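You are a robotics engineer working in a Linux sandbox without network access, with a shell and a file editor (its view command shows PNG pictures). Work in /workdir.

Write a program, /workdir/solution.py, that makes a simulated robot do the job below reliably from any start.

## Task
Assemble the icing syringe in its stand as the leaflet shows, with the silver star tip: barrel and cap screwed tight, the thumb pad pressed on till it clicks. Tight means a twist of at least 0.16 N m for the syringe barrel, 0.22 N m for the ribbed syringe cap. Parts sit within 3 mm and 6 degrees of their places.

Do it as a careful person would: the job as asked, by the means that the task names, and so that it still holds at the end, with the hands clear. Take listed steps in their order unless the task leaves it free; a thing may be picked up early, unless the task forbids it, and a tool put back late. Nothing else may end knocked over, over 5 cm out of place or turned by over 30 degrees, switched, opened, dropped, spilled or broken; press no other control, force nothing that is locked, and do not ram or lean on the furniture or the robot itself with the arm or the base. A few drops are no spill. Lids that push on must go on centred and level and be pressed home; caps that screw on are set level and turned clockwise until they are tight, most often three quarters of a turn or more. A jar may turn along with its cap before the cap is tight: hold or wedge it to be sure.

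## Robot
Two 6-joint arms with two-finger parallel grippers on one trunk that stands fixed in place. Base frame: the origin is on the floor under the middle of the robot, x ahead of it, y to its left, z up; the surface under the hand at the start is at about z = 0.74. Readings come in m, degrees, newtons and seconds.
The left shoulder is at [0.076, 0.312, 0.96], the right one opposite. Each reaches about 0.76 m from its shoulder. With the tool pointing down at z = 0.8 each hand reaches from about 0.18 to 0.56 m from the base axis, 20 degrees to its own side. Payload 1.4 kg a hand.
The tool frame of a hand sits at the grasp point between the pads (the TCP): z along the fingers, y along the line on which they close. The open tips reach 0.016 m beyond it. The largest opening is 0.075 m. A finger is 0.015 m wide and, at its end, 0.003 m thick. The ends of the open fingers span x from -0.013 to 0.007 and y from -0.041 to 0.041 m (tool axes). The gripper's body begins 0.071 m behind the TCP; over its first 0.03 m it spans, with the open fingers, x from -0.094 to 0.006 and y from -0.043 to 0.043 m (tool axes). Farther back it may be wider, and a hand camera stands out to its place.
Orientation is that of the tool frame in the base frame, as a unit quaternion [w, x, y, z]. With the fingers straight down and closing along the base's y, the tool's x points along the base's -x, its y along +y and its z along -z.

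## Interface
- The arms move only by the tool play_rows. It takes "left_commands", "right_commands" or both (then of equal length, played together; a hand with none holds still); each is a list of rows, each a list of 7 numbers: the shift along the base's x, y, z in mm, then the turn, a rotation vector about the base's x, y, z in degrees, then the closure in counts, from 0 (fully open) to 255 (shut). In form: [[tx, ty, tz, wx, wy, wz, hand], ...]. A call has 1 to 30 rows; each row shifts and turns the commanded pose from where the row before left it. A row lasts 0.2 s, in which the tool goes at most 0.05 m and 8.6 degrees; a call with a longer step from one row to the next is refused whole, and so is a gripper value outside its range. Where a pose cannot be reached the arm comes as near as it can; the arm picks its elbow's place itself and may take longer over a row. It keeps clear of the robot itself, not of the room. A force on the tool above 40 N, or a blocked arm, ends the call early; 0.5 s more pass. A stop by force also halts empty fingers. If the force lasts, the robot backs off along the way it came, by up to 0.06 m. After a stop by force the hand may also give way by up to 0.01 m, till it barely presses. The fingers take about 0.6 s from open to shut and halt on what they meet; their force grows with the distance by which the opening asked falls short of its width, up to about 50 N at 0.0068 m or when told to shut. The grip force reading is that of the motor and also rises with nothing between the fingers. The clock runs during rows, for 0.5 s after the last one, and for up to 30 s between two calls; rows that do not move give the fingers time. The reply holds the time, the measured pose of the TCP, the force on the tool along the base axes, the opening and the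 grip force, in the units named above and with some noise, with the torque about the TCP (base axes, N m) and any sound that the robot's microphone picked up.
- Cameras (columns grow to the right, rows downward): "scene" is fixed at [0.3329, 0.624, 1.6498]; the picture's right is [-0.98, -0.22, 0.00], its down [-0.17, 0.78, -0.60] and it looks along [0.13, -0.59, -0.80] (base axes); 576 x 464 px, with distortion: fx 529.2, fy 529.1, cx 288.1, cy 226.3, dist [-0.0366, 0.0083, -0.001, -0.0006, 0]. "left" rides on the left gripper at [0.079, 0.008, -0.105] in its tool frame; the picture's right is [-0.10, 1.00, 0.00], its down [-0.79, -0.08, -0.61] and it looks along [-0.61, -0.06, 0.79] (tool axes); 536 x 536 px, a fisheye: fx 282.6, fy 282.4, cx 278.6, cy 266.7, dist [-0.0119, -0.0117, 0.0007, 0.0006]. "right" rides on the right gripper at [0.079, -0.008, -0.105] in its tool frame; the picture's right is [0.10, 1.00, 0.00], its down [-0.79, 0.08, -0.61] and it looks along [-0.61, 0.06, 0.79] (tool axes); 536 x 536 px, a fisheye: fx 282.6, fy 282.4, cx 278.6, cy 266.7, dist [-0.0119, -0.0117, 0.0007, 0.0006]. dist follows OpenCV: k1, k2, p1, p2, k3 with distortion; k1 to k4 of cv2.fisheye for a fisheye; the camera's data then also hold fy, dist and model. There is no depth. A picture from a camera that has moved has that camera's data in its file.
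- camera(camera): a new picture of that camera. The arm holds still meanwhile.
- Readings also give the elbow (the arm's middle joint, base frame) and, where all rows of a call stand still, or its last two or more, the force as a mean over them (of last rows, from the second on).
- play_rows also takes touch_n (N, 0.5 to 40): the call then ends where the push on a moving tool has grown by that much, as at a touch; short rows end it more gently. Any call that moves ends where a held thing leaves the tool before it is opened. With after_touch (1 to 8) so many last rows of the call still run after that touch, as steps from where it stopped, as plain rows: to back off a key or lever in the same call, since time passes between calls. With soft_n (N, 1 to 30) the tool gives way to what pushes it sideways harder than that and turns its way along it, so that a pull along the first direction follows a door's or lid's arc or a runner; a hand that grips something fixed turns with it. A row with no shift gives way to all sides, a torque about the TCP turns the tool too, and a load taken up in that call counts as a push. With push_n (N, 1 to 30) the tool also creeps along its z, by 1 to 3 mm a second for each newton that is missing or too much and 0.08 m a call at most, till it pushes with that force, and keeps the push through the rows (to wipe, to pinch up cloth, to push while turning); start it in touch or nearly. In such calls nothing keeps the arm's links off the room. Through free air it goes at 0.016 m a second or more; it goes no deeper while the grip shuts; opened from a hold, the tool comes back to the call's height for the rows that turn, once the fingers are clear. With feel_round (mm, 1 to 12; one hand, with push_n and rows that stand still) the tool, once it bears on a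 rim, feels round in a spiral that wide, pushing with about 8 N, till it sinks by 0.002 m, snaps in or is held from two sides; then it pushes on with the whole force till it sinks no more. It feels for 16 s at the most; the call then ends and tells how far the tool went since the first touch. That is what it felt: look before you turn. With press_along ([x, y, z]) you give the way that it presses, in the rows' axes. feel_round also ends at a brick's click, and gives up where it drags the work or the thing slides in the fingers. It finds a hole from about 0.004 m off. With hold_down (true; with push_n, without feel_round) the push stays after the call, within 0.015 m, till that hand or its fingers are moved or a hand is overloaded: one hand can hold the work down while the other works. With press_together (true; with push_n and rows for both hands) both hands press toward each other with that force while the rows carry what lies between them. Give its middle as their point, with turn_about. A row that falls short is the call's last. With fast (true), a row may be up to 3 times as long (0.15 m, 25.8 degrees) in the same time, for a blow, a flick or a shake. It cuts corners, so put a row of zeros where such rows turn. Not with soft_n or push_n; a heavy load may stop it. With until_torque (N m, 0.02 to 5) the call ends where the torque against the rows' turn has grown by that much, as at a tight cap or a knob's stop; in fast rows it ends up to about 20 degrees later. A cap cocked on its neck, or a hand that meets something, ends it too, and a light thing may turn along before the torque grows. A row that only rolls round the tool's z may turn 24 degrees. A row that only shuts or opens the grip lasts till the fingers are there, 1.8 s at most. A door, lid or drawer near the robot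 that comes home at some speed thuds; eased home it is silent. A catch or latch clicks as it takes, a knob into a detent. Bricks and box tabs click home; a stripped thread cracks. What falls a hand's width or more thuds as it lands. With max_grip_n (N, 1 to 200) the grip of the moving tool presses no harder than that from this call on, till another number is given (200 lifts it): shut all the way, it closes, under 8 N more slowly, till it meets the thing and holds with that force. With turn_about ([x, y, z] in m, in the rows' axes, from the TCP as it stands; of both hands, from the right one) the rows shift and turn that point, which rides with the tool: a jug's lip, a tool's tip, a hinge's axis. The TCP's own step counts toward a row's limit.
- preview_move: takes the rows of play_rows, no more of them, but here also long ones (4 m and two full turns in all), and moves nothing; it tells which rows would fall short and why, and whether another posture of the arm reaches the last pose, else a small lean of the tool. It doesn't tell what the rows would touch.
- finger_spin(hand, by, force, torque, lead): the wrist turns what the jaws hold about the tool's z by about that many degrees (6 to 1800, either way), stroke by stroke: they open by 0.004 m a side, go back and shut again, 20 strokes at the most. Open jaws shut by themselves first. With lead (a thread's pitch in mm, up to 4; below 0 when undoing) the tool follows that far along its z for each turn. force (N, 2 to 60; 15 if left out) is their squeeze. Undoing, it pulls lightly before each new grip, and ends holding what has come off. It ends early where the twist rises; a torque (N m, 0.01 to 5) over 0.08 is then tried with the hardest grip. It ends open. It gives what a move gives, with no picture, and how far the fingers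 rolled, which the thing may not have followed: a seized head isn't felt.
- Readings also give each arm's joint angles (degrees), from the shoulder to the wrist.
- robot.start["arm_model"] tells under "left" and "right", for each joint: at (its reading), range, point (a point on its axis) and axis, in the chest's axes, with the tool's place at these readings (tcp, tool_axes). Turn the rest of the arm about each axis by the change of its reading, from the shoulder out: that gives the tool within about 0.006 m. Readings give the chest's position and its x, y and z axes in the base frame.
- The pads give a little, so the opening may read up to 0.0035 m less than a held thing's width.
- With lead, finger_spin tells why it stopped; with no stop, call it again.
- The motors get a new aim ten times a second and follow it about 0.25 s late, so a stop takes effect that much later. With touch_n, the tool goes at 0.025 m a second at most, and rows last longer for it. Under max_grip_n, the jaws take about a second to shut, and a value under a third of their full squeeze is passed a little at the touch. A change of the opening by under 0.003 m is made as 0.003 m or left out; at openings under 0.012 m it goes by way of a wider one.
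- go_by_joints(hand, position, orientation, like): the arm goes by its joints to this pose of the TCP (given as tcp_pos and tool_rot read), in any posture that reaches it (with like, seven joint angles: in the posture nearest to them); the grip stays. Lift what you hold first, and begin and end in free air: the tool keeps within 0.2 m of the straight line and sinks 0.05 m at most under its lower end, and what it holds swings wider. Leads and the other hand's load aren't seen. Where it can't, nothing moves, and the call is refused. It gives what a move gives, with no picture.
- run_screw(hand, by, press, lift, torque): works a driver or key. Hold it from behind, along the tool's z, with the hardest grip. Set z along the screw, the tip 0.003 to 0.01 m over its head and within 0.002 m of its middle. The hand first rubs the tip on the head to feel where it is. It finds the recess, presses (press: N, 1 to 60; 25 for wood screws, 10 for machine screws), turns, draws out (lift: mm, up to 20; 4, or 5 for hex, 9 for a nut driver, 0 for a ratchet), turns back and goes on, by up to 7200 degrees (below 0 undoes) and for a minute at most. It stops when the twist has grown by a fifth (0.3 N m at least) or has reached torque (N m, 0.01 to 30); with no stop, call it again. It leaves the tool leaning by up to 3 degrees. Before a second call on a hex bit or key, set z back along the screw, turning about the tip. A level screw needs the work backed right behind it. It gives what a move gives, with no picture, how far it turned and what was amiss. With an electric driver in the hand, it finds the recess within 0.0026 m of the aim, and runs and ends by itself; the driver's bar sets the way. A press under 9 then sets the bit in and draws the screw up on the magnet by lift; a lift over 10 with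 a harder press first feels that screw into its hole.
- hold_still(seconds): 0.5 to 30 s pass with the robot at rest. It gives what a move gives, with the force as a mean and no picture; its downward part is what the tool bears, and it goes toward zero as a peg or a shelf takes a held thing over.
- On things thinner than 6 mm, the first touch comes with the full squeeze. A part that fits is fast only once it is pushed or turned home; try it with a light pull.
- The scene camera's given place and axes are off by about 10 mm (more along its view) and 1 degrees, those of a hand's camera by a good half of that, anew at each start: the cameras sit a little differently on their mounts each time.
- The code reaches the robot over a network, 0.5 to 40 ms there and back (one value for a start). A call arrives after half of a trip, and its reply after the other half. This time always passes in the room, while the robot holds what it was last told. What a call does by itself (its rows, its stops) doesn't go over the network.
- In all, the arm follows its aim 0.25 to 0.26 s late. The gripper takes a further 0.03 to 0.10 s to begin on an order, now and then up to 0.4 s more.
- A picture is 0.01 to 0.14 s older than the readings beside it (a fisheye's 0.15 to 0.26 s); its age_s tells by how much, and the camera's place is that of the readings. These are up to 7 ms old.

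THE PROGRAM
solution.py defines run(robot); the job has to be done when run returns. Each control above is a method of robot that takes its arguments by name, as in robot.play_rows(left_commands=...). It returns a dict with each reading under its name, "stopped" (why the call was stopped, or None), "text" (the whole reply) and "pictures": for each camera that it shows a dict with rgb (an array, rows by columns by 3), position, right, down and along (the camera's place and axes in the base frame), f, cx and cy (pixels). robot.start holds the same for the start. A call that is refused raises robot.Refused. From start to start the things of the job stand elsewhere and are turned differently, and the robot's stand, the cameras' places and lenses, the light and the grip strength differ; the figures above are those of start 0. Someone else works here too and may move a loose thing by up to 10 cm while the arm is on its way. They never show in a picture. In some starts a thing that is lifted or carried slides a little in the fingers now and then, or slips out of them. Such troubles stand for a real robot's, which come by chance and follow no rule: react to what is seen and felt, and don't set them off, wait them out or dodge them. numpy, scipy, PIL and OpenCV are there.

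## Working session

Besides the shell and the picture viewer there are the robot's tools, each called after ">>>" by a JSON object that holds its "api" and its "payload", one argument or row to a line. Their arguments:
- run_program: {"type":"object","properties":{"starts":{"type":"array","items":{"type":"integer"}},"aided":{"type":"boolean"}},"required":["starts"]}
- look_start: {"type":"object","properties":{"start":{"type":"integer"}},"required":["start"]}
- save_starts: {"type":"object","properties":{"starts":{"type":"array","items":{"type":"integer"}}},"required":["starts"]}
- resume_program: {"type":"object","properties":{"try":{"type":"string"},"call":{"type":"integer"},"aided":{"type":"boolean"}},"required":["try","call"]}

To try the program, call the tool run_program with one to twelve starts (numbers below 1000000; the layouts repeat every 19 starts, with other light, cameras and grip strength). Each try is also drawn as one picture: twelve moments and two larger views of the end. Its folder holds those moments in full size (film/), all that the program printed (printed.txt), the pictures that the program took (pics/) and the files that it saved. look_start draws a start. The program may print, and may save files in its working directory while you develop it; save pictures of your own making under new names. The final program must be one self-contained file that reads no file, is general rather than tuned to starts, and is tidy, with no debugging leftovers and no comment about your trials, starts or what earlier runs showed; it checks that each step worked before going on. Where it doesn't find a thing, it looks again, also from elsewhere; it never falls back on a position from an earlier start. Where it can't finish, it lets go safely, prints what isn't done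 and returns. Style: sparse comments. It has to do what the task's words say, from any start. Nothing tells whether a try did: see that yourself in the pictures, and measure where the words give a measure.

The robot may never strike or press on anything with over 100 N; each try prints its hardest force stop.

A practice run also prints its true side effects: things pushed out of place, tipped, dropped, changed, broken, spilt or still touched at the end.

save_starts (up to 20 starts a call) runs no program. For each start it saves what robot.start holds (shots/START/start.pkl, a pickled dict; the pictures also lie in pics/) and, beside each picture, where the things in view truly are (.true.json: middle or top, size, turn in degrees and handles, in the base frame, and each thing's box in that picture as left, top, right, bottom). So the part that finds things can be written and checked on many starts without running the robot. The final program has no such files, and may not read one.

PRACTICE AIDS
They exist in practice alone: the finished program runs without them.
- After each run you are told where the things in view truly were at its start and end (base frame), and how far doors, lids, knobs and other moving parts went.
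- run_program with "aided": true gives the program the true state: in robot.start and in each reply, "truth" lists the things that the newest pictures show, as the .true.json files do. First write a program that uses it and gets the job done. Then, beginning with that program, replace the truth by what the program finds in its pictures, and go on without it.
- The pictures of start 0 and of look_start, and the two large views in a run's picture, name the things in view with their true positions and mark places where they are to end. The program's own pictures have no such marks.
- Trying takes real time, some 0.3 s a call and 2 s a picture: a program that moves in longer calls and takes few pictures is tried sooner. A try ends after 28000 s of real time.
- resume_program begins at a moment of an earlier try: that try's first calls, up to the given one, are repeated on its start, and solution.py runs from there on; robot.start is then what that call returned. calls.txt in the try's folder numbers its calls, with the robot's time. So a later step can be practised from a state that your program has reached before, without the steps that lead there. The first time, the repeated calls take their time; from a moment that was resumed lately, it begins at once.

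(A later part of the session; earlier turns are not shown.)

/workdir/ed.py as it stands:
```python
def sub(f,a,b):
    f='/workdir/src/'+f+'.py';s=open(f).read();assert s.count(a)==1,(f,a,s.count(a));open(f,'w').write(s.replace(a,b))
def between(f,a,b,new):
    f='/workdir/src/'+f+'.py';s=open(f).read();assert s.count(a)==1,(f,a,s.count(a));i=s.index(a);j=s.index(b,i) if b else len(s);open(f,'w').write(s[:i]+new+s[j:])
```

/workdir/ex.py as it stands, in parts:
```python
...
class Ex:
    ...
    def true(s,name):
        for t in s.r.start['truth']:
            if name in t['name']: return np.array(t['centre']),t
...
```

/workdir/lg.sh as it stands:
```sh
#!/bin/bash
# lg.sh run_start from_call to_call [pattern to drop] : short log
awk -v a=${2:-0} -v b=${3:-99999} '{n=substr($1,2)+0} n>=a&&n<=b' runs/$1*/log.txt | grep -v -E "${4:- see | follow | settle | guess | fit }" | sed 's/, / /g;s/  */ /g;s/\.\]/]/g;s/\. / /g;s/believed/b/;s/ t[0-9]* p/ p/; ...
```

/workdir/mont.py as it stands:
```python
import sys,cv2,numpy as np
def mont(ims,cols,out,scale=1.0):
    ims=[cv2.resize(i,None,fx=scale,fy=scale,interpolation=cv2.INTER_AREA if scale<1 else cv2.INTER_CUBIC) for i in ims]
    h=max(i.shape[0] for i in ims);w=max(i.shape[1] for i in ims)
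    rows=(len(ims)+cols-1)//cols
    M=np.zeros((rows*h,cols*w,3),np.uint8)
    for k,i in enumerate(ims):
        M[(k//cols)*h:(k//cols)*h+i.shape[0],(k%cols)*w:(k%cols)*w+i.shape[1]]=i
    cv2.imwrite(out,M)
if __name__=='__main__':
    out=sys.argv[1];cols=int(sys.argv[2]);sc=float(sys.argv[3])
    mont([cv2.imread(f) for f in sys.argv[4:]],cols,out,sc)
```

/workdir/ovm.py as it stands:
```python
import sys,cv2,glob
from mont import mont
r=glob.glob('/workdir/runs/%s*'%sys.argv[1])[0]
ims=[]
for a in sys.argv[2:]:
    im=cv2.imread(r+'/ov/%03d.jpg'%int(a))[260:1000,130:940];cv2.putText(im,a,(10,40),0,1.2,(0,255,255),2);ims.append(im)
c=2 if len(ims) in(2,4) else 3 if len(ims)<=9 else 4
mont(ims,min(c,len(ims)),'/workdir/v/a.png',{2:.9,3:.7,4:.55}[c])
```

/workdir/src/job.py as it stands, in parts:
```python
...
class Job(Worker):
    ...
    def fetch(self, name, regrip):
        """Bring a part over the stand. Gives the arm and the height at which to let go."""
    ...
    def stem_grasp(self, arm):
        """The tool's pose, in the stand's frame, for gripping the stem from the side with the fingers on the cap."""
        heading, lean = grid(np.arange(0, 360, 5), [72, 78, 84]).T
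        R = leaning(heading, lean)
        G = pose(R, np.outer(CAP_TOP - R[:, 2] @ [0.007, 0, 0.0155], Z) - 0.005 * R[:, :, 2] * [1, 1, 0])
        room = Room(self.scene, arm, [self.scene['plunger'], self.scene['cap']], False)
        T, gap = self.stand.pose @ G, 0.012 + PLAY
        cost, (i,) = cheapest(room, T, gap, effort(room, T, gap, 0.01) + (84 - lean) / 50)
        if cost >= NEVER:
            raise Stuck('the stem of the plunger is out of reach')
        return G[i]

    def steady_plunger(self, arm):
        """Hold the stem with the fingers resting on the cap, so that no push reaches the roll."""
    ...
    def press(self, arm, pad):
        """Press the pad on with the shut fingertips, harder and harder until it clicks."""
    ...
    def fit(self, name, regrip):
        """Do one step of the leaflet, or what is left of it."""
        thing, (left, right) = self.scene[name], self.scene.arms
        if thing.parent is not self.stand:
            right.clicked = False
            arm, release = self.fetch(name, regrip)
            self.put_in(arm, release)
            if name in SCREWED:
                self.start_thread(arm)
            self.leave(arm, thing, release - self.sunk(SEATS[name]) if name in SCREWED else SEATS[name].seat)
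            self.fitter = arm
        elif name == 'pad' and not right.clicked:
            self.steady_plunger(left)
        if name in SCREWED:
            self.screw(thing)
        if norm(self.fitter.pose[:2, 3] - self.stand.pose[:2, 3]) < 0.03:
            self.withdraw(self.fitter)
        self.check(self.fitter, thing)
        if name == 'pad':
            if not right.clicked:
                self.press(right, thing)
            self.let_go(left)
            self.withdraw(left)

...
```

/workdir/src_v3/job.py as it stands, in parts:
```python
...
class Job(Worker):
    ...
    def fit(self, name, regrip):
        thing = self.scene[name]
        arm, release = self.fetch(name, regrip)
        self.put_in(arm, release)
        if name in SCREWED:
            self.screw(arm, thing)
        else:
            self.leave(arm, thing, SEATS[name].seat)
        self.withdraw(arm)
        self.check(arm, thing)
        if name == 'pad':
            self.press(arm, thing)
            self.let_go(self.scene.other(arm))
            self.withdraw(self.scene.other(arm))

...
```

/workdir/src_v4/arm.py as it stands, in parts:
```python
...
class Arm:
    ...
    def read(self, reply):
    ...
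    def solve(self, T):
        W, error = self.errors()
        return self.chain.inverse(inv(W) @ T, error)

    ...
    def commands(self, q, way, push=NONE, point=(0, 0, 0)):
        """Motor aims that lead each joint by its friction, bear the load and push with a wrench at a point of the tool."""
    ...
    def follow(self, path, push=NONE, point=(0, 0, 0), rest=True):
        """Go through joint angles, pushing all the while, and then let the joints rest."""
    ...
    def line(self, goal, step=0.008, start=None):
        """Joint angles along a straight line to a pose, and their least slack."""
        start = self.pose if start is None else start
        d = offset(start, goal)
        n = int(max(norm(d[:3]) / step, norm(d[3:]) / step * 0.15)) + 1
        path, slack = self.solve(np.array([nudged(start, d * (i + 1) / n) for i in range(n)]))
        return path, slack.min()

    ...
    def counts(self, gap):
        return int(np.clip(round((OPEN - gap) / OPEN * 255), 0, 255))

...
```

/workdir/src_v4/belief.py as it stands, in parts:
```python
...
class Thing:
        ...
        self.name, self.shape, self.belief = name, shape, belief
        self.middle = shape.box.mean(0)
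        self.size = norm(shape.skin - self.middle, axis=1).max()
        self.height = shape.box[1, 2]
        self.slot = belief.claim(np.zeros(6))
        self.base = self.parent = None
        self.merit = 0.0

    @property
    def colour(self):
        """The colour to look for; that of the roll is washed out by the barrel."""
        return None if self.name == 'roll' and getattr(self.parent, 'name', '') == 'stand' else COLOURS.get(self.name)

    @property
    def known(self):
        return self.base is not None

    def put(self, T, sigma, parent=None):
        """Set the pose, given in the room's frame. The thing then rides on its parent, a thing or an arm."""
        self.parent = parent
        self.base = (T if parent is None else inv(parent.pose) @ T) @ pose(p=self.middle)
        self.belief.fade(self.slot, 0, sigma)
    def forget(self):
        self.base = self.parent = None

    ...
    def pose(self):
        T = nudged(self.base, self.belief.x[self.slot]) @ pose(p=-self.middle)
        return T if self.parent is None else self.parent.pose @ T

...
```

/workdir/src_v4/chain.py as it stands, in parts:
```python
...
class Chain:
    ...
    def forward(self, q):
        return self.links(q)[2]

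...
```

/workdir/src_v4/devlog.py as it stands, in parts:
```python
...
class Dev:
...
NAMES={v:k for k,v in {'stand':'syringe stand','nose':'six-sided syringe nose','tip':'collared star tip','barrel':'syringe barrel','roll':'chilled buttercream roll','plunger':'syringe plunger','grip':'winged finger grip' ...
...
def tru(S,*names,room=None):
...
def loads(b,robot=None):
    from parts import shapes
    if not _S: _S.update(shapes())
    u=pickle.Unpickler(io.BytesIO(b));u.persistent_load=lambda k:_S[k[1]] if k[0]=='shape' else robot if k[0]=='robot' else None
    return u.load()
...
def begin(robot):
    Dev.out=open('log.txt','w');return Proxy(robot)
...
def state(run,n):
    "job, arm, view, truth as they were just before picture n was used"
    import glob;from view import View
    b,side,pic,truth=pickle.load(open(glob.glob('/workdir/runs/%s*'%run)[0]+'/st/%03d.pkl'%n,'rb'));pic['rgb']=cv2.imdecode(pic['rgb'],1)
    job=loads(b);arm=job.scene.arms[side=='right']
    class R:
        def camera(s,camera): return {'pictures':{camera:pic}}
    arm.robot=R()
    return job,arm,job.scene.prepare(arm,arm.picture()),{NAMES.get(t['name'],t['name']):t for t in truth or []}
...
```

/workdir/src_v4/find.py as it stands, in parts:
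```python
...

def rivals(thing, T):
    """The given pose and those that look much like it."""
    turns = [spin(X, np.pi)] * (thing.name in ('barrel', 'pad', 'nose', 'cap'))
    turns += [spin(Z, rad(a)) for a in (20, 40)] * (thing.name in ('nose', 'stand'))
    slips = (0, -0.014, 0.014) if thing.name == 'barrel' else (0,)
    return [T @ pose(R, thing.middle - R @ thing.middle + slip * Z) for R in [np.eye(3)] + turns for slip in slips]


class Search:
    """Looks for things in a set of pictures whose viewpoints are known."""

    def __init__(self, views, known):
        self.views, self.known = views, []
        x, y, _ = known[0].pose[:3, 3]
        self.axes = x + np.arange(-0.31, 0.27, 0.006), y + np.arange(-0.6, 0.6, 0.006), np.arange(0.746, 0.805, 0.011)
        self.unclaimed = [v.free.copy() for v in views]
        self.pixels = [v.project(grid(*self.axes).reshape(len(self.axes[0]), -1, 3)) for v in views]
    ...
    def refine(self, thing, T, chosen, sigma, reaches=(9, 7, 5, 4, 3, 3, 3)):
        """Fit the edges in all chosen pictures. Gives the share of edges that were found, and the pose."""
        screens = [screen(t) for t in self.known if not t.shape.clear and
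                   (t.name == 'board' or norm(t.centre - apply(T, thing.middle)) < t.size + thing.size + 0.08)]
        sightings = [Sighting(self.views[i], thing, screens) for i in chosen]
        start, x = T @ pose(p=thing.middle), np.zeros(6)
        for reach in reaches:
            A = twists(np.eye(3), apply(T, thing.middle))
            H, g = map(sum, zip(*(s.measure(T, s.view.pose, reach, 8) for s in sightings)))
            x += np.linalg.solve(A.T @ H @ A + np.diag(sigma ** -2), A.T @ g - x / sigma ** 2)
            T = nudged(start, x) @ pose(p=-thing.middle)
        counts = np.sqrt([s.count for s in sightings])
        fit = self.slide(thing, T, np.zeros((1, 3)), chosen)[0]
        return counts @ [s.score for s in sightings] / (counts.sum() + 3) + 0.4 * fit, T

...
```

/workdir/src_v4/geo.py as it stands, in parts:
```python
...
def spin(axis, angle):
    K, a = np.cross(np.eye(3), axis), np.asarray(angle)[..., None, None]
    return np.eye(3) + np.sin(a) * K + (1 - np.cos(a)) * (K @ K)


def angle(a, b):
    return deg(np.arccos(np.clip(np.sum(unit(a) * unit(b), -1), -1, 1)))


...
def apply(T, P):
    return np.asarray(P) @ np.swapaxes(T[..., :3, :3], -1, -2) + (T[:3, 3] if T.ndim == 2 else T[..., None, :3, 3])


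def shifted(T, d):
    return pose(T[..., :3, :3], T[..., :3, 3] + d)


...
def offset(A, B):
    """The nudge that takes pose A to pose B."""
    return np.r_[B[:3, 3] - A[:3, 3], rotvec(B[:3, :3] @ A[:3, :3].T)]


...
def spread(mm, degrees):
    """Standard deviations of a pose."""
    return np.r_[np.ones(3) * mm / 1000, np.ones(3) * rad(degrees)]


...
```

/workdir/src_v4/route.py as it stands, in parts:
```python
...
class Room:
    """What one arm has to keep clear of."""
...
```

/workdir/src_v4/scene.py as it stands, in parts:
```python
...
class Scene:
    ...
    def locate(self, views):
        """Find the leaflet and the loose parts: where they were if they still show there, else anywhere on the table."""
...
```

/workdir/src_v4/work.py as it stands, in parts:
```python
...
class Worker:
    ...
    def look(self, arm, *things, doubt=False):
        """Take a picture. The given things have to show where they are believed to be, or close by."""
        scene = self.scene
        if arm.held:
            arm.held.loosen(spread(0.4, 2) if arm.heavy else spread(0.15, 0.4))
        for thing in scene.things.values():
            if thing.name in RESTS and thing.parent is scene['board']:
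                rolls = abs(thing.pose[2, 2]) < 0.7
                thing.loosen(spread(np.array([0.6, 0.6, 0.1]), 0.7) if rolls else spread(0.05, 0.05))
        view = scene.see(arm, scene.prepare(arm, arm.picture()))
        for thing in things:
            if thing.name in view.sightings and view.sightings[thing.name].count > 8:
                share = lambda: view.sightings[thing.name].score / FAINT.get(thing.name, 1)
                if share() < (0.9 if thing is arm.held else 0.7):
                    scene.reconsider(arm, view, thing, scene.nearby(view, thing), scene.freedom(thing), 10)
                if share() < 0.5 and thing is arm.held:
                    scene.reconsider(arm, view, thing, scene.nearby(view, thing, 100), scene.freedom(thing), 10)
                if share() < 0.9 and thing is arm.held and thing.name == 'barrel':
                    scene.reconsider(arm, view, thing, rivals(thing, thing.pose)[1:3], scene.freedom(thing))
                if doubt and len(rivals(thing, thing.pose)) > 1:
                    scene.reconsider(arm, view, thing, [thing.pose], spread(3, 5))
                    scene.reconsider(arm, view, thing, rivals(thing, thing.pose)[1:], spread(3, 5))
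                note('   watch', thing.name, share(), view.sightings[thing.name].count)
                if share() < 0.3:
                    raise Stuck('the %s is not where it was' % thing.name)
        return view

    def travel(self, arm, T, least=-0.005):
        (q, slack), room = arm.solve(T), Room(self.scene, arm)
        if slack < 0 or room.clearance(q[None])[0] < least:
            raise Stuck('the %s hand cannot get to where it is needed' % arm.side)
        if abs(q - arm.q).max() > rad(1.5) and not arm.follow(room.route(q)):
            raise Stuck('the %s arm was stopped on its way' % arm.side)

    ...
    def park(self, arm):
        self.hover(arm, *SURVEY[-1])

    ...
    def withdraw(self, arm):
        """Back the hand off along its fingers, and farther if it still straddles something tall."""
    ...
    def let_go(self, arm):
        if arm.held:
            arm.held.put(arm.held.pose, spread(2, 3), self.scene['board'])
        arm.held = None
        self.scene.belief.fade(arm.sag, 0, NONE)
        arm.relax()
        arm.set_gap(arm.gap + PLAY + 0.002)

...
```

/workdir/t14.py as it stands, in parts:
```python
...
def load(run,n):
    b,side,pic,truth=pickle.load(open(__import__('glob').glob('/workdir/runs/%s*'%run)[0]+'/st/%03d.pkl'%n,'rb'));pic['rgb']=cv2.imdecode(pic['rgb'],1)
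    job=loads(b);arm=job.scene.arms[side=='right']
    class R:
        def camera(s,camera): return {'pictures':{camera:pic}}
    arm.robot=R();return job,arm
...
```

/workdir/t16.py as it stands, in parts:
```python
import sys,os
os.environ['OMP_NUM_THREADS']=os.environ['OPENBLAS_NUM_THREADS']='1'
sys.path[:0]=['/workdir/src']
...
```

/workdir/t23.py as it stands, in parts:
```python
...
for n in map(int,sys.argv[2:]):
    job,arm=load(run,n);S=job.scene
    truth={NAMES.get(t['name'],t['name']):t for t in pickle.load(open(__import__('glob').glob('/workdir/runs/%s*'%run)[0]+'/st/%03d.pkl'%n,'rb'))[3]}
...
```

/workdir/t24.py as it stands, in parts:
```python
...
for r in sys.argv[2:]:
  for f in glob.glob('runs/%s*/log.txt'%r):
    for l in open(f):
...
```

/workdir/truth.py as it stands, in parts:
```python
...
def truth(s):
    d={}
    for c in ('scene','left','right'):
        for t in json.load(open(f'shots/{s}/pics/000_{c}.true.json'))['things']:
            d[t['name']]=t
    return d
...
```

View /workdir/v/a.png

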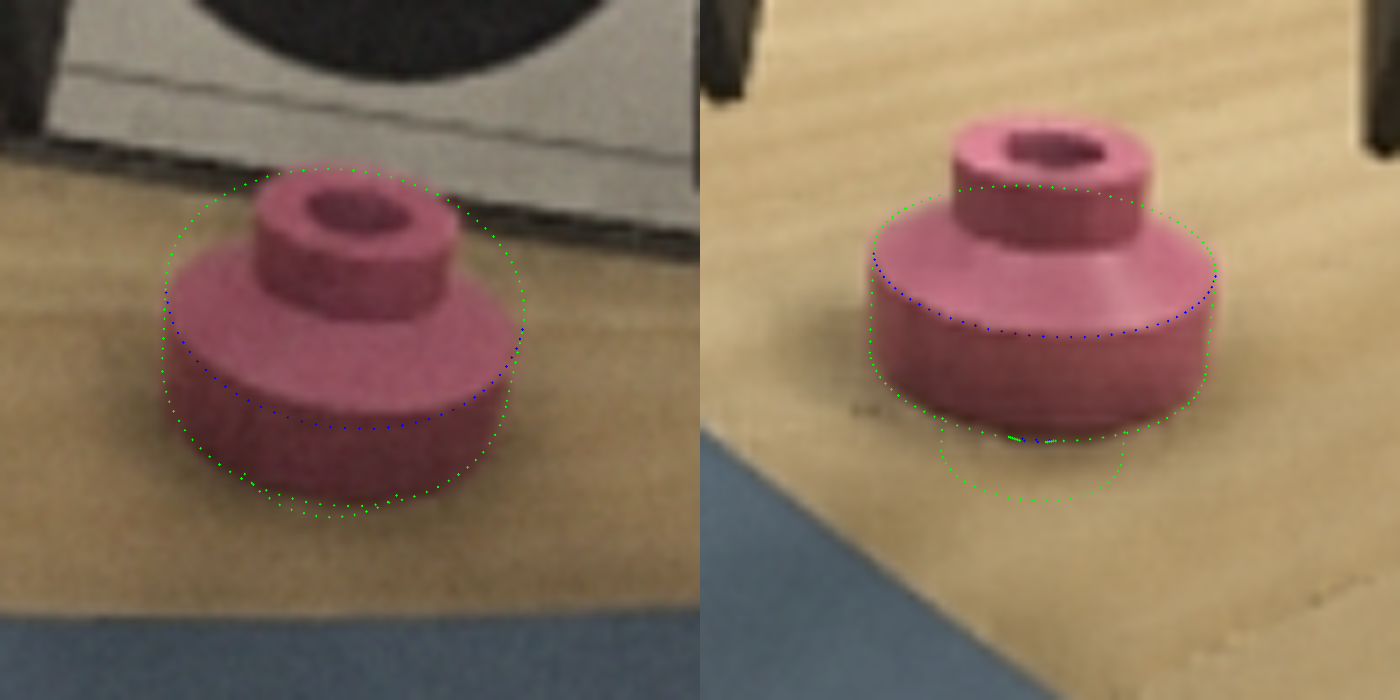

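```bash
cd /workdir && python - <<'E'
from ed import *
between('find',"def rivals(thing, T):","class Search:",'''def rivals(thing, T):
    """The given pose and those that look much like it."""
    others = [pose(p=slip * Z) for slip in (-0.014, 0.014) if thing.name == 'barrel']
    others += [pose(spin(Z, rad(a))) for a in (20, 40) if thing.name in ('nose', 'stand')]
    flips = [pose(DOWN, z * Z / 500) for z in PIVOTS.get(thing.name, [])]
    turns = [np.eye(4)] + others * (thing.name == 'nose')
    return [T, *(T @ D for D in others), *(T @ F @ D for F in flips for D in turns)]


''')
sub('find',"\n\ndef rivals","PIVOTS = {'barrel': [46.5, 53.5, 60.5], 'pad': [10, 15], 'nose': [10, 15], 'cap': [8.5]}\n\n\ndef rivals")
sub('find',"        return counts @ [s.score for s in sightings] / (counts.sum() + 3) + 0.4 * fit, T",
"""        sunk = max(TABLE - 0.002 - apply(T, thing.shape.P)[:, 2].min(), 0) * (thing.name in RESTS)
        return counts @ [s.score for s in sightings] / (counts.sum() + 3) + 0.4 * fit - 30 * sunk, T""")
E
grep -n "DOWN =" src/*.py
cat > t25.py <<'E'
"replay the first survey of runs: t25.py names runs..."
from t14 import *
import glob,find,scene
names=sys.argv[1].split(',')
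for d in [d for r in sys.argv[2:] for d in sorted(glob.glob('runs/%s*'%r))]:
    run=d.split('/')[1];views=[];t0=time.time();truth={}
    last=int([l for l in open(d+'/log.txt') if 'found' in l][0].split()[2][1:])
    for n in range(2,last+1):
        job,arm=load(run+'/.',n) if 0 else load(run.replace('start','start')+'' ,n) if len(glob.glob('runs/%s*'%run))==1 else load(run+'/',n)
        views.append(job.look(arm))
        truth.update({NAMES.get(t['name'],t['name']):t for t in pickle.load(open(d+'/st/%03d.pkl'%n,'rb'))[3]})
    S=job.scene;S.locate(views);out=''
    for k in RESTS:
        t=S[k]
        if not t.known: out+=' %s:LOST'%k;continue
        e=norm(t.centre-truth[k]['centre'])*1000;tl=angle(t.pose[:3,2],Z)
        bad=abs(tl-truth[k]['tilt'])>12 and not(k=='roll' and abs(180-tl-truth[k]['tilt'])<12) or e>14
        if bad or k in names: out+=' %s%s:%.2f e%.0f tilt %.0f/%d'%('!!'*bool(bad),k,t.merit,e,tl,truth[k]['tilt'])
    print(run,out,'%.0fs'%(time.time()-t0),flush=True)
E
sed -i "s#glob.glob('/workdir/runs/%s\*'%run)\[0\]#X#" t14.py; python - <<'E'
s=open('/workdir/t14.py').read()
s=s.replace("__import__('glob').glob('/workdir/runs/%s*'%run)[0]","sorted(__import__('glob').glob('/workdir/runs/%s*'%run))[0]").replace("__import__('glob').X","sorted(__import__('glob').glob('/workdir/runs/%s*'%run))[0]")
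open('/workdir/t14.py','w').write(s)
s=open('/workdir/t25.py').read()
import re
s=re.sub(r"job,arm=load\(run\+'/\.'.*","job,arm=load(run,n)",s)
open('/workdir/t25.py','w').write(s)
E
grep -n "b,side,pic" t14.py; (python t25.py pad,nose 044 > /tmp/a.txt &  python t25.py pad,nose 043 042_start9 042_start12 042_start14 >/tmp/b.txt; wait); cat /tmp/a.txt /tmp/b.txt
```

```text
src/geo.py:11:DOWN = np.diag([-1.0, 1.0, -1.0])
10:    b,side,pic,truth=pickle.load(open(sorted(__import__('glob').glob('/workdir/runs/%s*'%run))[0]+'/st/%03d.pkl'%n,'rb'));pic['rgb']=cv2.imdecode(pic['rgb'],1)
044_start0  nose:1.34 e2 tilt 0/0 pad:1.26 e2 tilt 180/180 16s
044_start3  nose:1.22 e5 tilt 0/0 pad:1.29 e4 tilt 0/0 15s
044_start4  nose:1.34 e8 tilt 0/0 pad:1.34 e8 tilt 0/0 16s
044_start5  nose:1.33 e5 tilt 0/0 pad:1.50 e6 tilt 0/0 15s
044_start6  nose:1.26 e7 tilt 16/17 pad:1.20 e8 tilt 180/180 12s
044_start7  nose:1.26 e4 tilt 15/16 pad:1.36 e4 tilt 0/3 20s
043_start10  nose:1.29 e2 tilt 15/15 pad:1.13 e3 tilt 54/53 15s
043_start13  nose:1.16 e5 tilt 0/0 pad:1.29 e5 tilt 0/3 17s
043_start15  nose:1.32 e3 tilt 20/21 pad:1.23 e3 tilt 0/3 18s
043_start16  !!grip:1.48 e14 tilt 0/0 nose:1.35 e12 tilt 0/0 !!pad:1.36 e14 tilt 0/3 !!cap:1.46 e15 tilt 0/0 17s
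043_start2  nose:1.25 e6 tilt 0/0 pad:1.38 e6 tilt 0/0 14s
043_start6  nose:1.26 e7 tilt 16/17 pad:1.17 e8 tilt 180/180 13s
042_start9  nose:1.32 e4 tilt 17/18 pad:1.56 e4 tilt 0/0 16s
042_start12  nose:1.27 e6 tilt 0/0 pad:1.37 e6 tilt 0/0 20s
042_start14  nose:1.29 e13 tilt 19/19 !!pad:1.30 e14 tilt 0/0 !!roll:1.31 e14 tilt 89/90 15s
```

```bash
cd /workdir && python - <<'E'
from ed import *
sub('work','''                if doubt and len(rivals(thing, thing.pose)) > 1:''','''                if thing.name in (*PIVOTS, 'stand') and (doubt or share() < 0.7 and thing is arm.held and thing.colour != 'odd'):''')
sub('work','''        (q, slack), room = arm.solve(T), Room(self.scene, arm)
''','''        if arm.gripping and not arm.held:
            self.let_go(arm)
            self.withdraw(arm)
        (q, slack), room = arm.solve(T), Room(self.scene, arm)
''')
sub('arm','''    @property
    def heavy(self):''','''    @property
    def gripping(self):
        return self.closure == 255 and self.gap > 0.003

    @property
    def heavy(self):''')
sub('belief',"        return self.base is not None\n","        return self.base is not None and getattr(self.parent, 'known', True)\n")
sub('job','''        thing, (left, right) = self.scene[name], self.scene.arms
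        if thing.parent is not self.stand:
            right.clicked = False
            arm, release = self.fetch(name, regrip)
''','''        thing = self.scene[name]
        if thing.parent is not self.stand:
            arm, release = self.fetch(name, regrip)
            arm.clicked = False
''')
sub('job','''        elif name == 'pad' and not right.clicked:
            self.steady_plunger(left)
''','')
sub('job','''            if not right.clicked:
                self.press(right, thing)
            self.let_go(left)
''','''            left, right = self.scene.arms
            if not right.clicked:
                if not left.gripping:
                    self.park(right)
                    self.steady_plunger(left)
                self.press(right, thing)
            self.let_go(left)
''')
E
cat > /tmp/x.py <<'E'
from t14 import *
for run,n in [('044_start0',95),('044_start6',125),('044_start0',98),('044_start6',128),('044_start0',103),('044_start6',133)]:
    job,arm=load(run,n);t=job.scene['pad'];v=job.look(arm,t,doubt=t is not arm.held);print(run,n,v.sightings['pad'].score,angle(t.pose[:3,2],Z))
job,arm=load('044_start0',114);print(job.scene['pad'].parent.name,tru(job.scene,'pad'),job.scene['pad'].centre-job.stand.centre)
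import job as J
for skip in (0,1):
    if skip: job.scene['pad'].forget()
    try: print(job.stem_grasp(job.scene.arms[0]))
    except Stuck as e: print(e)
E
PYTHONPATH=. python /tmp/x.py
```

```text
Traceback (most recent call last):
  File "/tmp/x.py", line 1, in <module>
    from t14 import *
  File "/workdir/t14.py", line 5, in <module>
    from devlog import *
  File "/workdir/src/devlog.py", line 2, in <module>
    import builtins,numpy as np,cv2,pickle,os,time,io
ModuleNotFoundError: No module named 'cv2'
```

```bash
cd /workdir && cp /tmp/x.py x.py && python x.py
```

```text
044_start0 95 0.7824375691715583 176.97407716124067
044_start6 125 0.8474409639976013 179.02691844281762
044_start0 98 0.5047217831544187 8.735312008894311
044_start6 128 0.6734857479856234 179.2739965750093
044_start0 103 0.6746046117661245 172.5393870911385
044_start6 133 0.7650926786829185 178.13850917484356
stand  [-0.00160499  0.00345506  0.21060485]
the stem of the plunger is out of reach
[[-0.04417564  0.90630779  0.42030311 -0.00210152]
 [ 0.09473496  0.42261826 -0.90134294  0.00450671]
 [-0.9945219   0.         -0.10452846  0.20308184]
 [ 0.          0.          0.          1.        ]]
```

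```bash
cd /workdir && python - <<'E'
from ed import *
sub('job',"[self.scene['plunger'], self.scene['cap']], False)","[self.scene[name] for name in ('plunger', 'cap', 'pad')], False)")
E
N=50 W=170 ./lg.sh 044_start5 22 100 "settle|fit | see |guess|watch|found|rivals|^c[0-9]* t[0-9]* p[0-9]*  [a-z]* [0-9]* \["; python ovm.py 044_start5 12 14 15 16
```

```text
c22 p11 pick stand left 1.243 beta 36 [-0.0029 0.0051 0.0621]
c24 p11 follow l 21 miss [-0.26 0.3 -0.3 0.07 -0.32 -0.02] way [-1 1 -1 -1 -1 1] F [3.9 -1.4 0.2] bend 52
c26 p12 follow l 4 miss [-0.1 -0.03 -0.03 -0.31 -0.02 0.1] way [1 1 -1 -1 0 1] F [3.8 -0.9 0.1] bend 46
c28 p13 follow l 4 miss [-0.13 -0.19 0.23 -0.24 0.04 0.05] way [-1 1 -1 1 0 0] F [-1.1 0.6 -0.3] bend 42
c30 p14 gap 0.064 0.0642 51.2
c32 p14 TEXT go_by_joints stopped (left hand): the arm was blocked; the commanded pose is now the measured one stopped (left hand): the arm was blocked; the commanded pos
c33 p14 follow l 4 miss [0.12 1.35 1.22 2.46 0.12 0.11] way [0 -1 -1 1 0 0] F [-1.4 0.9 -10.8] bend 40
c33 p14 STUCK the left arm cannot go straight on
c37 p14 follow r 6 miss [0.08 0.02 0.12 -0.27 -0.03 -0.11] way [0 1 -1 1 0 0] F [0.5 -0.9 0.2] bend 78
c42 p14 follow l 7 miss [-0.01 0.17 0.29 0.84 0.01 -0.09] way [0 -1 -1 1 0 0] F [0.4 -0.3 -18.5] bend 36
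c43 p14 TEXT go_by_joints stopped (left hand): the arm was blocked; the commanded pose is now the measured one stopped (left hand): the arm was blocked; the commanded pos
c44 p14 follow l 24 miss [-59.59 55.79 -51.1 -26.2 -4.18 7.96] way [1 -1 1 1 1 -1] F [2.2 -1.0 -13.2] bend 38
c44 p14 STUCK the left arm was stopped on its way
c48 p14 follow r 2 miss [0.06 -0.14 0.2 -0.26 0.04 -0.01] way [0 1 -1 1 0 0] F [-0.7 -0.1 -0.1] bend 74
c53 p14 follow l 7 miss [-0.0 0.09 -0.3 0.71 0.01 -0.08] way [0 -1 -1 1 0 0] F [0.9 -0.9 -17.8] bend 32
c60 p14 TEXT go_by_joints None heard: thud
c65 p14 follow l 24 miss [0.24 0.2 0.48 0.49 1.03 -0.14] way [1 -1 1 1 1 -1] F [2.9 2.4 -12.5] bend 89
c66 p14 follow r 6 miss [-0.24 0.27 -0.29 -0.03 0.08 0.32] way [1 1 1 -1 0 -1] F [0.6 -0.3 -0.1] bend 87
c72 p14 follow l 12 miss [-0.11 1.01 -0.37 0.87 0.15 -0.04] way [-1 1 -1 -1 -1 1] F [-6.5 -3.0 -16.6] bend 60
c79 p15 follow l 12 miss [-0.26 0.89 0.4 1.93 0.62 -0.22] way [-1 1 1 -1 1 1] F [0.2 -0.5 -11.8] bend 69
c86 p16 follow l 11 miss [-0.02 0.89 -0.47 0.93 0.27 -0.27] way [-1 1 -1 1 1 1] F [-8.0 5.0 -16.0] bend 46
c93 p17 follow l 12 miss [-0.28 0.16 0.62 1.14 -0.14 0.29] way [-1 -1 1 1 -1 1] F [3.7 -3.3 -13.9] bend 77
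```

View /workdir/runs/044_start5/film.png

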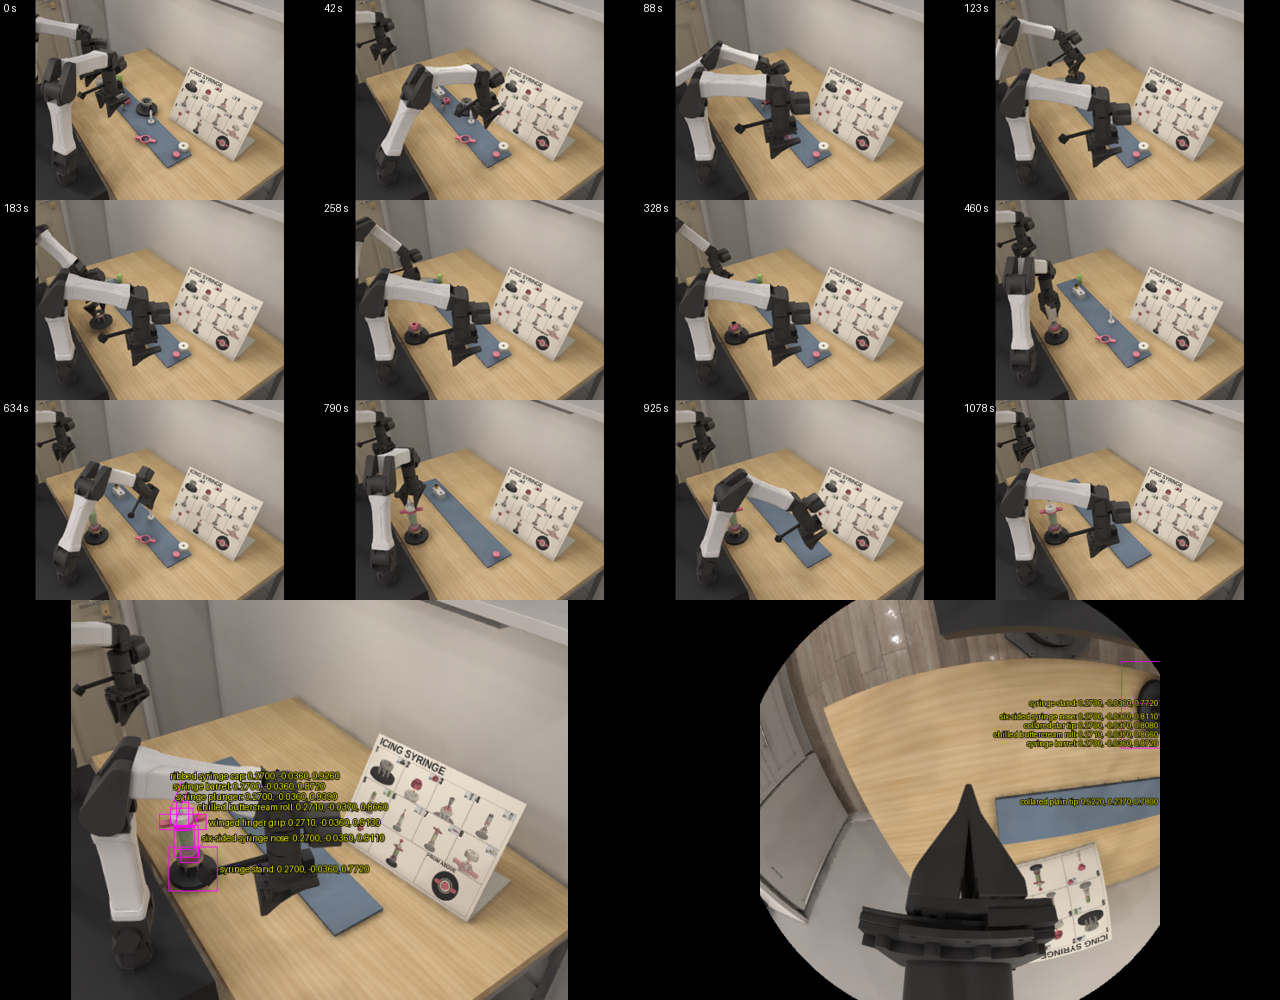

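```bash
cd /workdir && grep -E "^c(32|43|60) " runs/044_start5/log.txt | cut -c1-400; sed -n 28,66p runs/044_start5/calls.txt | cut -c1-200 | head -20; python - <<'E'
import pickle,numpy as np
f=open('/workdir/runs/044_start5/follow.pkl','rb')
while 1:
    try: r=pickle.load(f)
    except EOFError: break
    if r[7] and r[-1]<95: print(r[-1],r[6],'path',np.degrees(r[1]).round(1),'lead',np.degrees(r[2]-r[1]).round(1))
E
grep -E "found" runs/044_start5/log.txt | cut -c1-140 | head -20
```

```text
c32 t83 p14     TEXT go_by_joints stopped (left hand): the arm was blocked; the commanded pose is now the measured one stopped (left hand): the arm was blocked; the commanded pose is now the measured one
c43 t93 p14     TEXT go_by_joints stopped (left hand): the arm was blocked; the commanded pose is now the measured one stopped (left hand): the arm was blocked; the commanded pose is now the measured one
c60 t107 p14     TEXT go_by_joints None heard: thud
28 79.4 s play_rows
29 79.4 s camera
30 81.1 s play_rows
31 82.0 s go_by_joints
32 83.1 s go_by_joints
33 83.9 s go_by_joints
34 84.6 s go_by_joints
35 85.4 s go_by_joints
36 86.1 s play_rows
37 88.4 s play_rows
38 89.1 s go_by_joints
39 89.9 s go_by_joints
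40 90.6 s go_by_joints
41 91.3 s go_by_joints
42 92.1 s go_by_joints
43 93.2 s go_by_joints
44 94.0 s go_by_joints
45 94.7 s go_by_joints
46 95.5 s go_by_joints
47 96.2 s play_rows
32 False path [-30.5  58.1 -36.9 -59.5  -2.8  -5.6] lead [ 0.  -9.5 -5.7 -5.7 -0.6 -0. ]
42 True path [-30.3  58.  -40.  -51.2  -2.7  -5.5] lead [ 0.  -9.3 -5.4 -4.3 -0.6  0. ]
43 False path [ 29.2   3.3  13.1 -18.7   1.9 -13.6] lead [ 0.5 -3.9 -0.7  4.9  2.1 -0.9]
53 True path [-30.5  58.3 -43.2 -39.1  -2.3  -5.6] lead [ 0.  -8.7 -4.9 -1.8 -0.5  0.1]
65 True path [ 29.2   3.3  13.1 -18.7   1.9 -13.6] lead [ 0.5 -3.9 -0.7  4.9  2.1 -0.9]
72 True path [ 20.8  34.8 -14.8 -45.9  -2.7  -9.8] lead [-0.5 -2.2 -5.  -5.1 -1.3  0.9]
79 True path [ -5.2  30.2  -6.6 -52.3   2.9   2.6] lead [-0.5 -2.1 -1.5 -5.2  1.   0.9]
86 True path [-32.8  43.8 -29.5 -39.4   8.3  15.3] lead [-0.4 -2.3 -5.  -2.3  1.5  0.9]
93 True path [-36.4  20.9   1.4 -37.3   5.3  17.4] lead [-0.4 -5.9 -1.1  1.  -1.2  0.9]
c22 t55 p11  found leaflet 0.9995 [ 0.6874 -0.3354  0.7418] 
c22 t55 p11  found stand 1.065 [ 0.5846 -0.0096  0.7504] err [-2, -4, 0] tilt 1 true 0
c22 t55 p11  found grip 1.468 [ 0.4554 -0.2061  0.7517] err [-4, -4, 2] tilt 1 true 0
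c22 t55 p11  found nose 1.328 [0.5197 0.1108 0.75  ] err [-3, -4, -1] tilt 1 true 0
c22 t55 p11  found pad 1.505 [ 0.5177 -0.3757  0.7508] err [-4, -4, 1] tilt 1 true 0
c22 t55 p11  found roll 1.351 [0.5869 0.3244 0.7503] err [-2, -4, 0] tilt 0 true 0
c22 t55 p11  found cap 1.416 [ 0.5764 -0.3531  0.7515] err [-4, -4, 2] tilt 2 true 0
c22 t55 p11  found barrel 0.6327 [0.4518 0.4056 0.7714] err [-3, -4, 0] tilt 90 true 90
c22 t55 p11  found plunger 1.264 [ 0.5489 -0.1127  0.7513] err [-3, -5, 1] tilt 0 true 0
c22 t55 p11  found tip 1.209 [0.4736 0.0577 0.7503] err [-3, -4, 1] tilt 0 true 0
c117 t165 p24  found leaflet 0.9588 [ 0.6851 -0.3365  0.7418] 
c117 t165 p24  found grip 1.463 [ 0.4546 -0.2075  0.7509] err [-4, -5, 1] tilt 1 true 0
c117 t165 p24  found nose 1.31 [0.5189 0.1104 0.7496] err [-3, -5, -1] tilt 1 true 0
c117 t165 p24  found pad 1.486 [ 0.5172 -0.3773  0.7503] err [-5, -5, 0] tilt 1 true 0
c117 t165 p24  found roll 1.282 [0.5853 0.3237 0.7503] err [-3, -4, 0] tilt 0 true 0
c117 t165 p24  found cap 1.349 [ 0.5761 -0.3546  0.7509] err [-5, -6, 1] tilt 2 true 0
c117 t165 p24  found plunger 1.281 [ 0.548  -0.1136  0.7507] err [-4, -5, 1] tilt 0 true 0
c117 t165 p24  found barrel 0.6862 [0.4507 0.403  0.7698] err [-2, -4, -1] tilt 89 true 90
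c117 t165 p24  found tip 0.9588 [0.4293 0.2916 0.7444] err [-4, -3, -2] tilt 83 true 82
c611 t978 p121  found leaflet 0.8808 [ 0.6847 -0.3365  0.7417] 
```

```bash
cd /workdir && cat > solution.py <<'E'
import sys,os
os.environ['OMP_NUM_THREADS']=os.environ['OPENBLAS_NUM_THREADS']='1'
sys.path[:0]=['/workdir/src']
from devlog import *
from job import *
def run(robot):
    robot=begin(robot)
    b,side,pic,truth=pickle.load(open('/workdir/runs/044_start5/st/014.pkl','rb'));w=loads(b,robot)
    arm=w.scene.arms[0];arm.read(robot.start);arm.closure=255;st=w.stand
    st.put(st.pose,spread(1,1),arm);arm.held=st
    def go(c,tag):
        t=Dev.t;q0=arm.q;ok=arm.go(c)
        d=offset(arm.chain.forward(q0),arm.chain.forward(c));e=offset(arm.chain.forward(arm.q),arm.chain.forward(c))
        print(tag,ok,'%.1fs'%(Dev.t-t),'lead0',deg(c-q0)[1:4].round(1),int(norm(d[:3])*1e3),'after',deg(c-arm.q)[1:4].round(1),int(norm(e[:3])*1e3),'z %.3f'%arm.pose[2,3],arm.force[2])
    path=arm.line(shifted(arm.pose,0.05*Z),0.006)[0];way=np.sign(path[-1]-path[0])*[0,1,1,1,0,0]
    for q in path: go(arm.commands(q,way),'lift')
    base=path[-1]
    for s in (2,3,4,6,9):
        q=base-rad([0,s,0,0,0,0]);go(arm.commands(q,way),'up %d'%s)
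        go(arm.commands(base+rad([0,.7,0,0,0,0]),way*[1,-1,1,1,1,1]),'down');go(arm.commands(base,way),'tight')
E
```

```text
(no output)
```

>>> {"api": "resume_program", "payload": {
  "try": "044_start5",
  "call": 30
}}

```text
start 5: the program ran to its end; ended at 104 s after 24 calls; force stops 1, the hardest at 40 N; side effects: syringe stand is still touched; picture: runs/045_start5/film.png
truly, at the start (base frame, m): syringe stand middle [0.587, -0.005, 0.782], turned 83.0 degrees; six-sided syringe nose middle [0.522, 0.115, 0.765], turned -90.0 degrees; collared star tip middle [0.476, 0.062, 0.776], turned -38.0 degrees; chilled buttercream roll middle [0.589, 0.328, 0.781], turned 180.0 degrees; syringe plunger middle [0.552, -0.108, 0.792], turned -43.0 degrees; winged finger grip middle [0.459, -0.202, 0.754], turned 128.0 degrees; syringe barrel middle [0.503, 0.381, 0.772], turned -112.0 degrees; ribbed syringe cap middle [0.581, -0.349, 0.758], turned 88.0 degrees; thumb pad middle [0.522, -0.372, 0.76], turned -90.0 degrees; collared plain tip middle [0.522, 0.237, 0.781], turned -90.0 degrees; syringe parts board middle [0.522, 0.0, 0.763], turned -90.0 degrees
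truly, at the end (base frame, m): syringe stand middle [0.563, 0.008, 0.782], turned 83.0 degrees; six-sided syringe nose middle [0.522, 0.115, 0.765], turned -90.0 degrees; collared star tip middle [0.476, 0.062, 0.776], turned -38.0 degrees; chilled buttercream roll middle [0.589, 0.328, 0.781], turned 180.0 degrees; syringe plunger middle [0.552, -0.108, 0.792], turned -43.0 degrees; winged finger grip middle [0.459, -0.202, 0.754], turned 128.0 degrees; syringe barrel middle [0.501, 0.379, 0.772], turned -122.0 degrees; ribbed syringe cap middle [0.581, -0.349, 0.758], turned 88.0 degrees; thumb pad middle [0.522, -0.372, 0.76], turned -90.0 degrees; syringe parts board middle [0.522, 0.0, 0.763], turned -90.0 degrees; collared plain tip middle [0.522, 0.237, 0.78], turned -90.0 degrees; syringe leaflet middle [0.783, -0.315, 0.873], turned -80.0 degrees
lift True 82.4s lead0 [-9.9 -6.2 -4.8] 170 after [-9.2 -5.5 -6.4] 162 z 0.821 -16.5
lift True 0.7s lead0 [-9.6 -6.1 -5.5] 167 after [-9.5 -5.5 -7.1] 167 z 0.823 -17.0
lift True 0.8s lead0 [-9.8 -6.2 -6.2] 171 after [-9.8 -5.4 -6.9] 168 z 0.827 -18.3
lift True 0.7s lead0 [-10.1  -6.1  -5.9] 173 after [-10.   -5.4  -6.9] 170 z 0.830 -18.1
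lift True 0.7s lead0 [-10.3  -6.2  -5.9] 174 after [-10.2  -5.3  -7. ] 170 z 0.835 -17.9
lift False 0.7s lead0 [-10.4  -6.1  -5.9] 175 after [-11.2  -7.5  -7.6] 198 z 0.816 -1.9
lift True 0.8s lead0 [-11.4  -8.4  -6.6] 203 after [-10.7  -5.5  -7.6] 177 z 0.839 -18.5
lift True 0.7s lead0 [-10.8  -6.4  -6.5] 182 after [-9.7 -5.4 -6.8] 164 z 0.856 -17.5
lift True 0.8s lead0 [-9.8 -6.4 -5.7] 169 after [-9.7 -6.3 -6.8] 170 z 0.856 -18.8
up 2 False 1.0s lead0 [-11.8  -6.4  -7.3] 194 after [-12.9  -7.6  -9.9] 221 z 0.833 -11.2
down False 0.6s lead0 [-3.6 -7.5 -9.2] 124 after [ -5.2  -7.5 -11.6] 148 z 0.815 -1.2
tight False 1.4s lead0 [-12.5  -7.5 -11.7] 220 after [-12.9  -6.9 -10.6] 216 z 0.816 -5.9
up 3 False 1.2s lead0 [-15.9  -7.  -11.4] 251 after [-14.8  -9.   -9.3] 249 z 0.818 0.3
down True 0.8s lead0 [-4.5 -8.8 -8.3] 140 after [-5.2 -4.7 -8.9] 120 z 0.833 -14.3
tight False 1.2s lead0 [-12.6  -4.8  -9.1] 195 after [-13.1  -6.6  -9.6] 214 z 0.816 -5.3
up 4 False 1.3s lead0 [-17.2  -6.8 -10.6] 261 after [-15.8  -9.8  -7.3] 260 z 0.817 -5.0
down True 0.7s lead0 [-4.5 -9.5 -6. ] 138 after [-5.1 -6.2 -7.6] 125 z 0.828 -15.2
tight False 1.3s lead0 [-12.4  -6.3  -7.8] 200 after [-13.   -7.   -9.4] 215 z 0.816 -3.3
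up 6 False 1.2s lead0 [-19.1  -7.3 -10.9] 285 after [-17.6 -10.5  -8. ] 284 z 0.816 -6.7
down True 0.8s lead0 [ -4.2 -10.1  -6.3] 140 after [-4.9 -5.2 -8.1] 118 z 0.834 -14.7
tight False 1.2s lead0 [-12.2  -5.3  -8.3] 193 after [-13.1  -6.5  -9.6] 214 z 0.817 4.4
up 9 False 1.2s lead0 [-22.2  -7.  -11.8] 318 after [-19.2 -12.6  -6.4] 312 z 0.822 -11.5
down True 0.8s lead0 [ -2.8 -12.1  -3.9] 134 after [-5.1 -4.8 -8.4] 118 z 0.834 -13.9
tight False 1.2s lead0 [-12.5  -4.9  -8.6] 193 after [-13.   -6.6  -9.3] 212 z 0.818 -11.0
```

```bash
cd /workdir && cat src/chain.py | sed -n 1,71p; python - <<'E'
import json,glob,numpy as np
for s in range(19):
    T={}
    for f in glob.glob('/workdir/shots/%d/pics/*.true.json'%s):
        for t in json.load(open(f))['things']: T[t['name']]=t
    c=np.array(T['syringe stand']['centre']);print(s,c[:2],'%.3f %.3f'%tuple(np.hypot(c[0]-.06,c[1]-y) for y in(.3,-.3)),end=' | ')
E
```

```text
from geo import *


class Chain:
    """Closed-form kinematics of one arm, in angles that mean the same for both arms."""
    USED = [0, 1, 3, 4, 5, 6]
    ZERO = rad([0, 0, 90, 90, 90, 0])
    SHOULDER = np.array([0.02, 0.96])
    UPPER, FORE, WRIST = 0.264, np.array([0.245, 0.06]), 0.074
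    TCP = np.array([0.044, 0.0, 0.1663])
    WEIGHTS = np.array([9.8, 10.8, 4.4, 7.4]) * (np.arange(6)[:, None] < [2, 3, 4, 6])

    def __init__(self, model, side):
        self.base = np.array([*model['point'][0][:2], 0.0])
        self.sign = np.array([-1, 1, 1, 1, 1, 1] if side == 'left' else [1, 1, 1, 1, -1, -1])
        self.range = np.sort((rad(model['range'])[self.USED].T - self.ZERO) * self.sign, axis=0)

    def angles(self, reading):
        return (rad(reading)[self.USED] - self.ZERO) * self.sign

    def links(self, q):
        """Points on and directions of the six joint axes, and the tool's pose."""
        q = np.moveaxis(np.asarray(q, float), -1, 0)
        R1 = spin(Z, q[0])
        R2, R3, R4 = (R1 @ spin(Y, a) for a in np.cumsum(q[1:4], axis=0))
        R5 = R4 @ spin(X, q[4])
        R = R5 @ spin(Z, q[5]) @ DOWN
        shoulder = self.base + R1 @ [self.SHOULDER[0], 0, self.SHOULDER[1]]
        elbow = shoulder + R2 @ [0, 0, self.UPPER]
        pitch = elbow + R3 @ [self.FORE[0], 0, self.FORE[1]]
        wrist = pitch - R4 @ [0, 0, self.WRIST]
        points = np.stack([self.base + 0 * wrist, shoulder, elbow, pitch, wrist, wrist], -2)
        axes = np.stack([R1 @ Z, R1 @ Y, R1 @ Y, R1 @ Y, R4 @ X, R5 @ Z], -2)
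        return points, axes, pose(R, wrist + R @ self.TCP)

    def forward(self, q):
        return self.links(q)[2]

    def jacobian(self, q):
        points, axes, T = self.links(q)
        return np.vstack([np.cross(axes, T[:3, 3] - points).T, axes.T])

    def friction(self, q, borne):
        """Half width and middle of the band of commands within which each joint stays where it is."""
        points, axes, T = self.links(q)
        centres = np.concatenate([(points[..., 1:4, :] + points[..., 2:5, :]) / 2, points[..., 4:5, :] + 0.07 * T[..., None, :3, 2]], -2)
        levers = np.cross(centres[..., None, :, :] - points[..., None, :], -Z)
        load = np.sum(np.sum(levers * axes[..., None, :], -1) * self.WEIGHTS, -1)
        return (rad([0.48, 0.4, 0.39, 0.8, 0.88, 0.88] + abs(load - borne) * [0, 0.15, 0.15, 0.43, 0.5, 0]),
                rad([0, -0.08, -0.17, 0, 0, 0] - load * [0, 0.025, 0, 0.12, 0.9, 0]))

    def inverse(self, T, error=0):
        """Joint angles, and how many degrees they keep from their limits (negative: out of reach)."""
        R = T[..., :3, :3]
        wrist = T[..., :3, 3] - R @ self.TCP - self.base
        heading = np.arctan2(wrist[..., 1], wrist[..., 0])
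        M = spin(Z, -heading) @ R @ DOWN
        pitch = np.arctan2(M[..., 0, 2], M[..., 2, 2])
        yaw = -np.arcsin(np.clip(M[..., 1, 2], -1, 1))
        roll = np.arctan2(M[..., 1, 0], M[..., 1, 1])
        r = norm(wrist[..., :2], axis=-1) + self.WRIST * np.sin(pitch) - self.SHOULDER[0]
        h = wrist[..., 2] + self.WRIST * np.cos(pitch) - self.SHOULDER[1]
        fore = norm(self.FORE)
        cos = (r * r + h * h - self.UPPER ** 2 - fore ** 2) / (2 * self.UPPER * fore)
        bend = np.arccos(np.clip(cos, -1, 1))
        shoulder = np.arctan2(r, h) - np.arctan2(fore * np.sin(bend), self.UPPER + fore * np.cos(bend))
        elbow = bend - np.arctan2(*self.FORE)
        q = np.stack([heading, shoulder, elbow, pitch - shoulder - elbow, yaw, roll], -1) - error
        slack = deg(np.minimum(q - self.range[0], self.range[1] - q).min(-1))
        stretch = np.where(cos < 1, (deg(bend) - 16) / 2, -8 - 100 * (cos - 1))
        return q, np.minimum(slack, np.minimum(stretch, 200 * (norm(wrist[..., :2], axis=-1) - 0.07)))
0 [0.522 0.05 ] 0.525 0.580 | 1 [0.507 0.015] 0.530 0.547 | 2 [ 0.522 -0.05 ] 0.580 0.525 | 3 [0.546 0.006] 0.568 0.574 | 4 [ 0.522 -0.1  ] 0.611 0.503 | 5 [ 0.587 -0.005] 0.609 0.604 | 6 [ 0.524 -0.106] 0.617 0.503 | 7 [0.558 0.001] 0.581 0.582 | 8 [0.522 0.   ] 0.551 0.551 | 9 [0.533 0.055] 0.533 0.591 | 10 [0.515 0.023] 0.533 0.558 | 11 [ 0.568 -0.007] 0.594 0.586 | 12 [ 0.504 -0.154] 0.635 0.467 | 13 [0.502 0.077] 0.495 0.581 | 14 [0.533 0.01 ] 0.555 0.566 | 15 [0.522 0.05 ] 0.525 0.580 | 16 [ 0.608 -0.046] 0.648 0.604 | 17 [0.559 0.056] 0.555 0.613 | 18 [ 0.522 -0.1  ] 0.611 0.503 | 
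```

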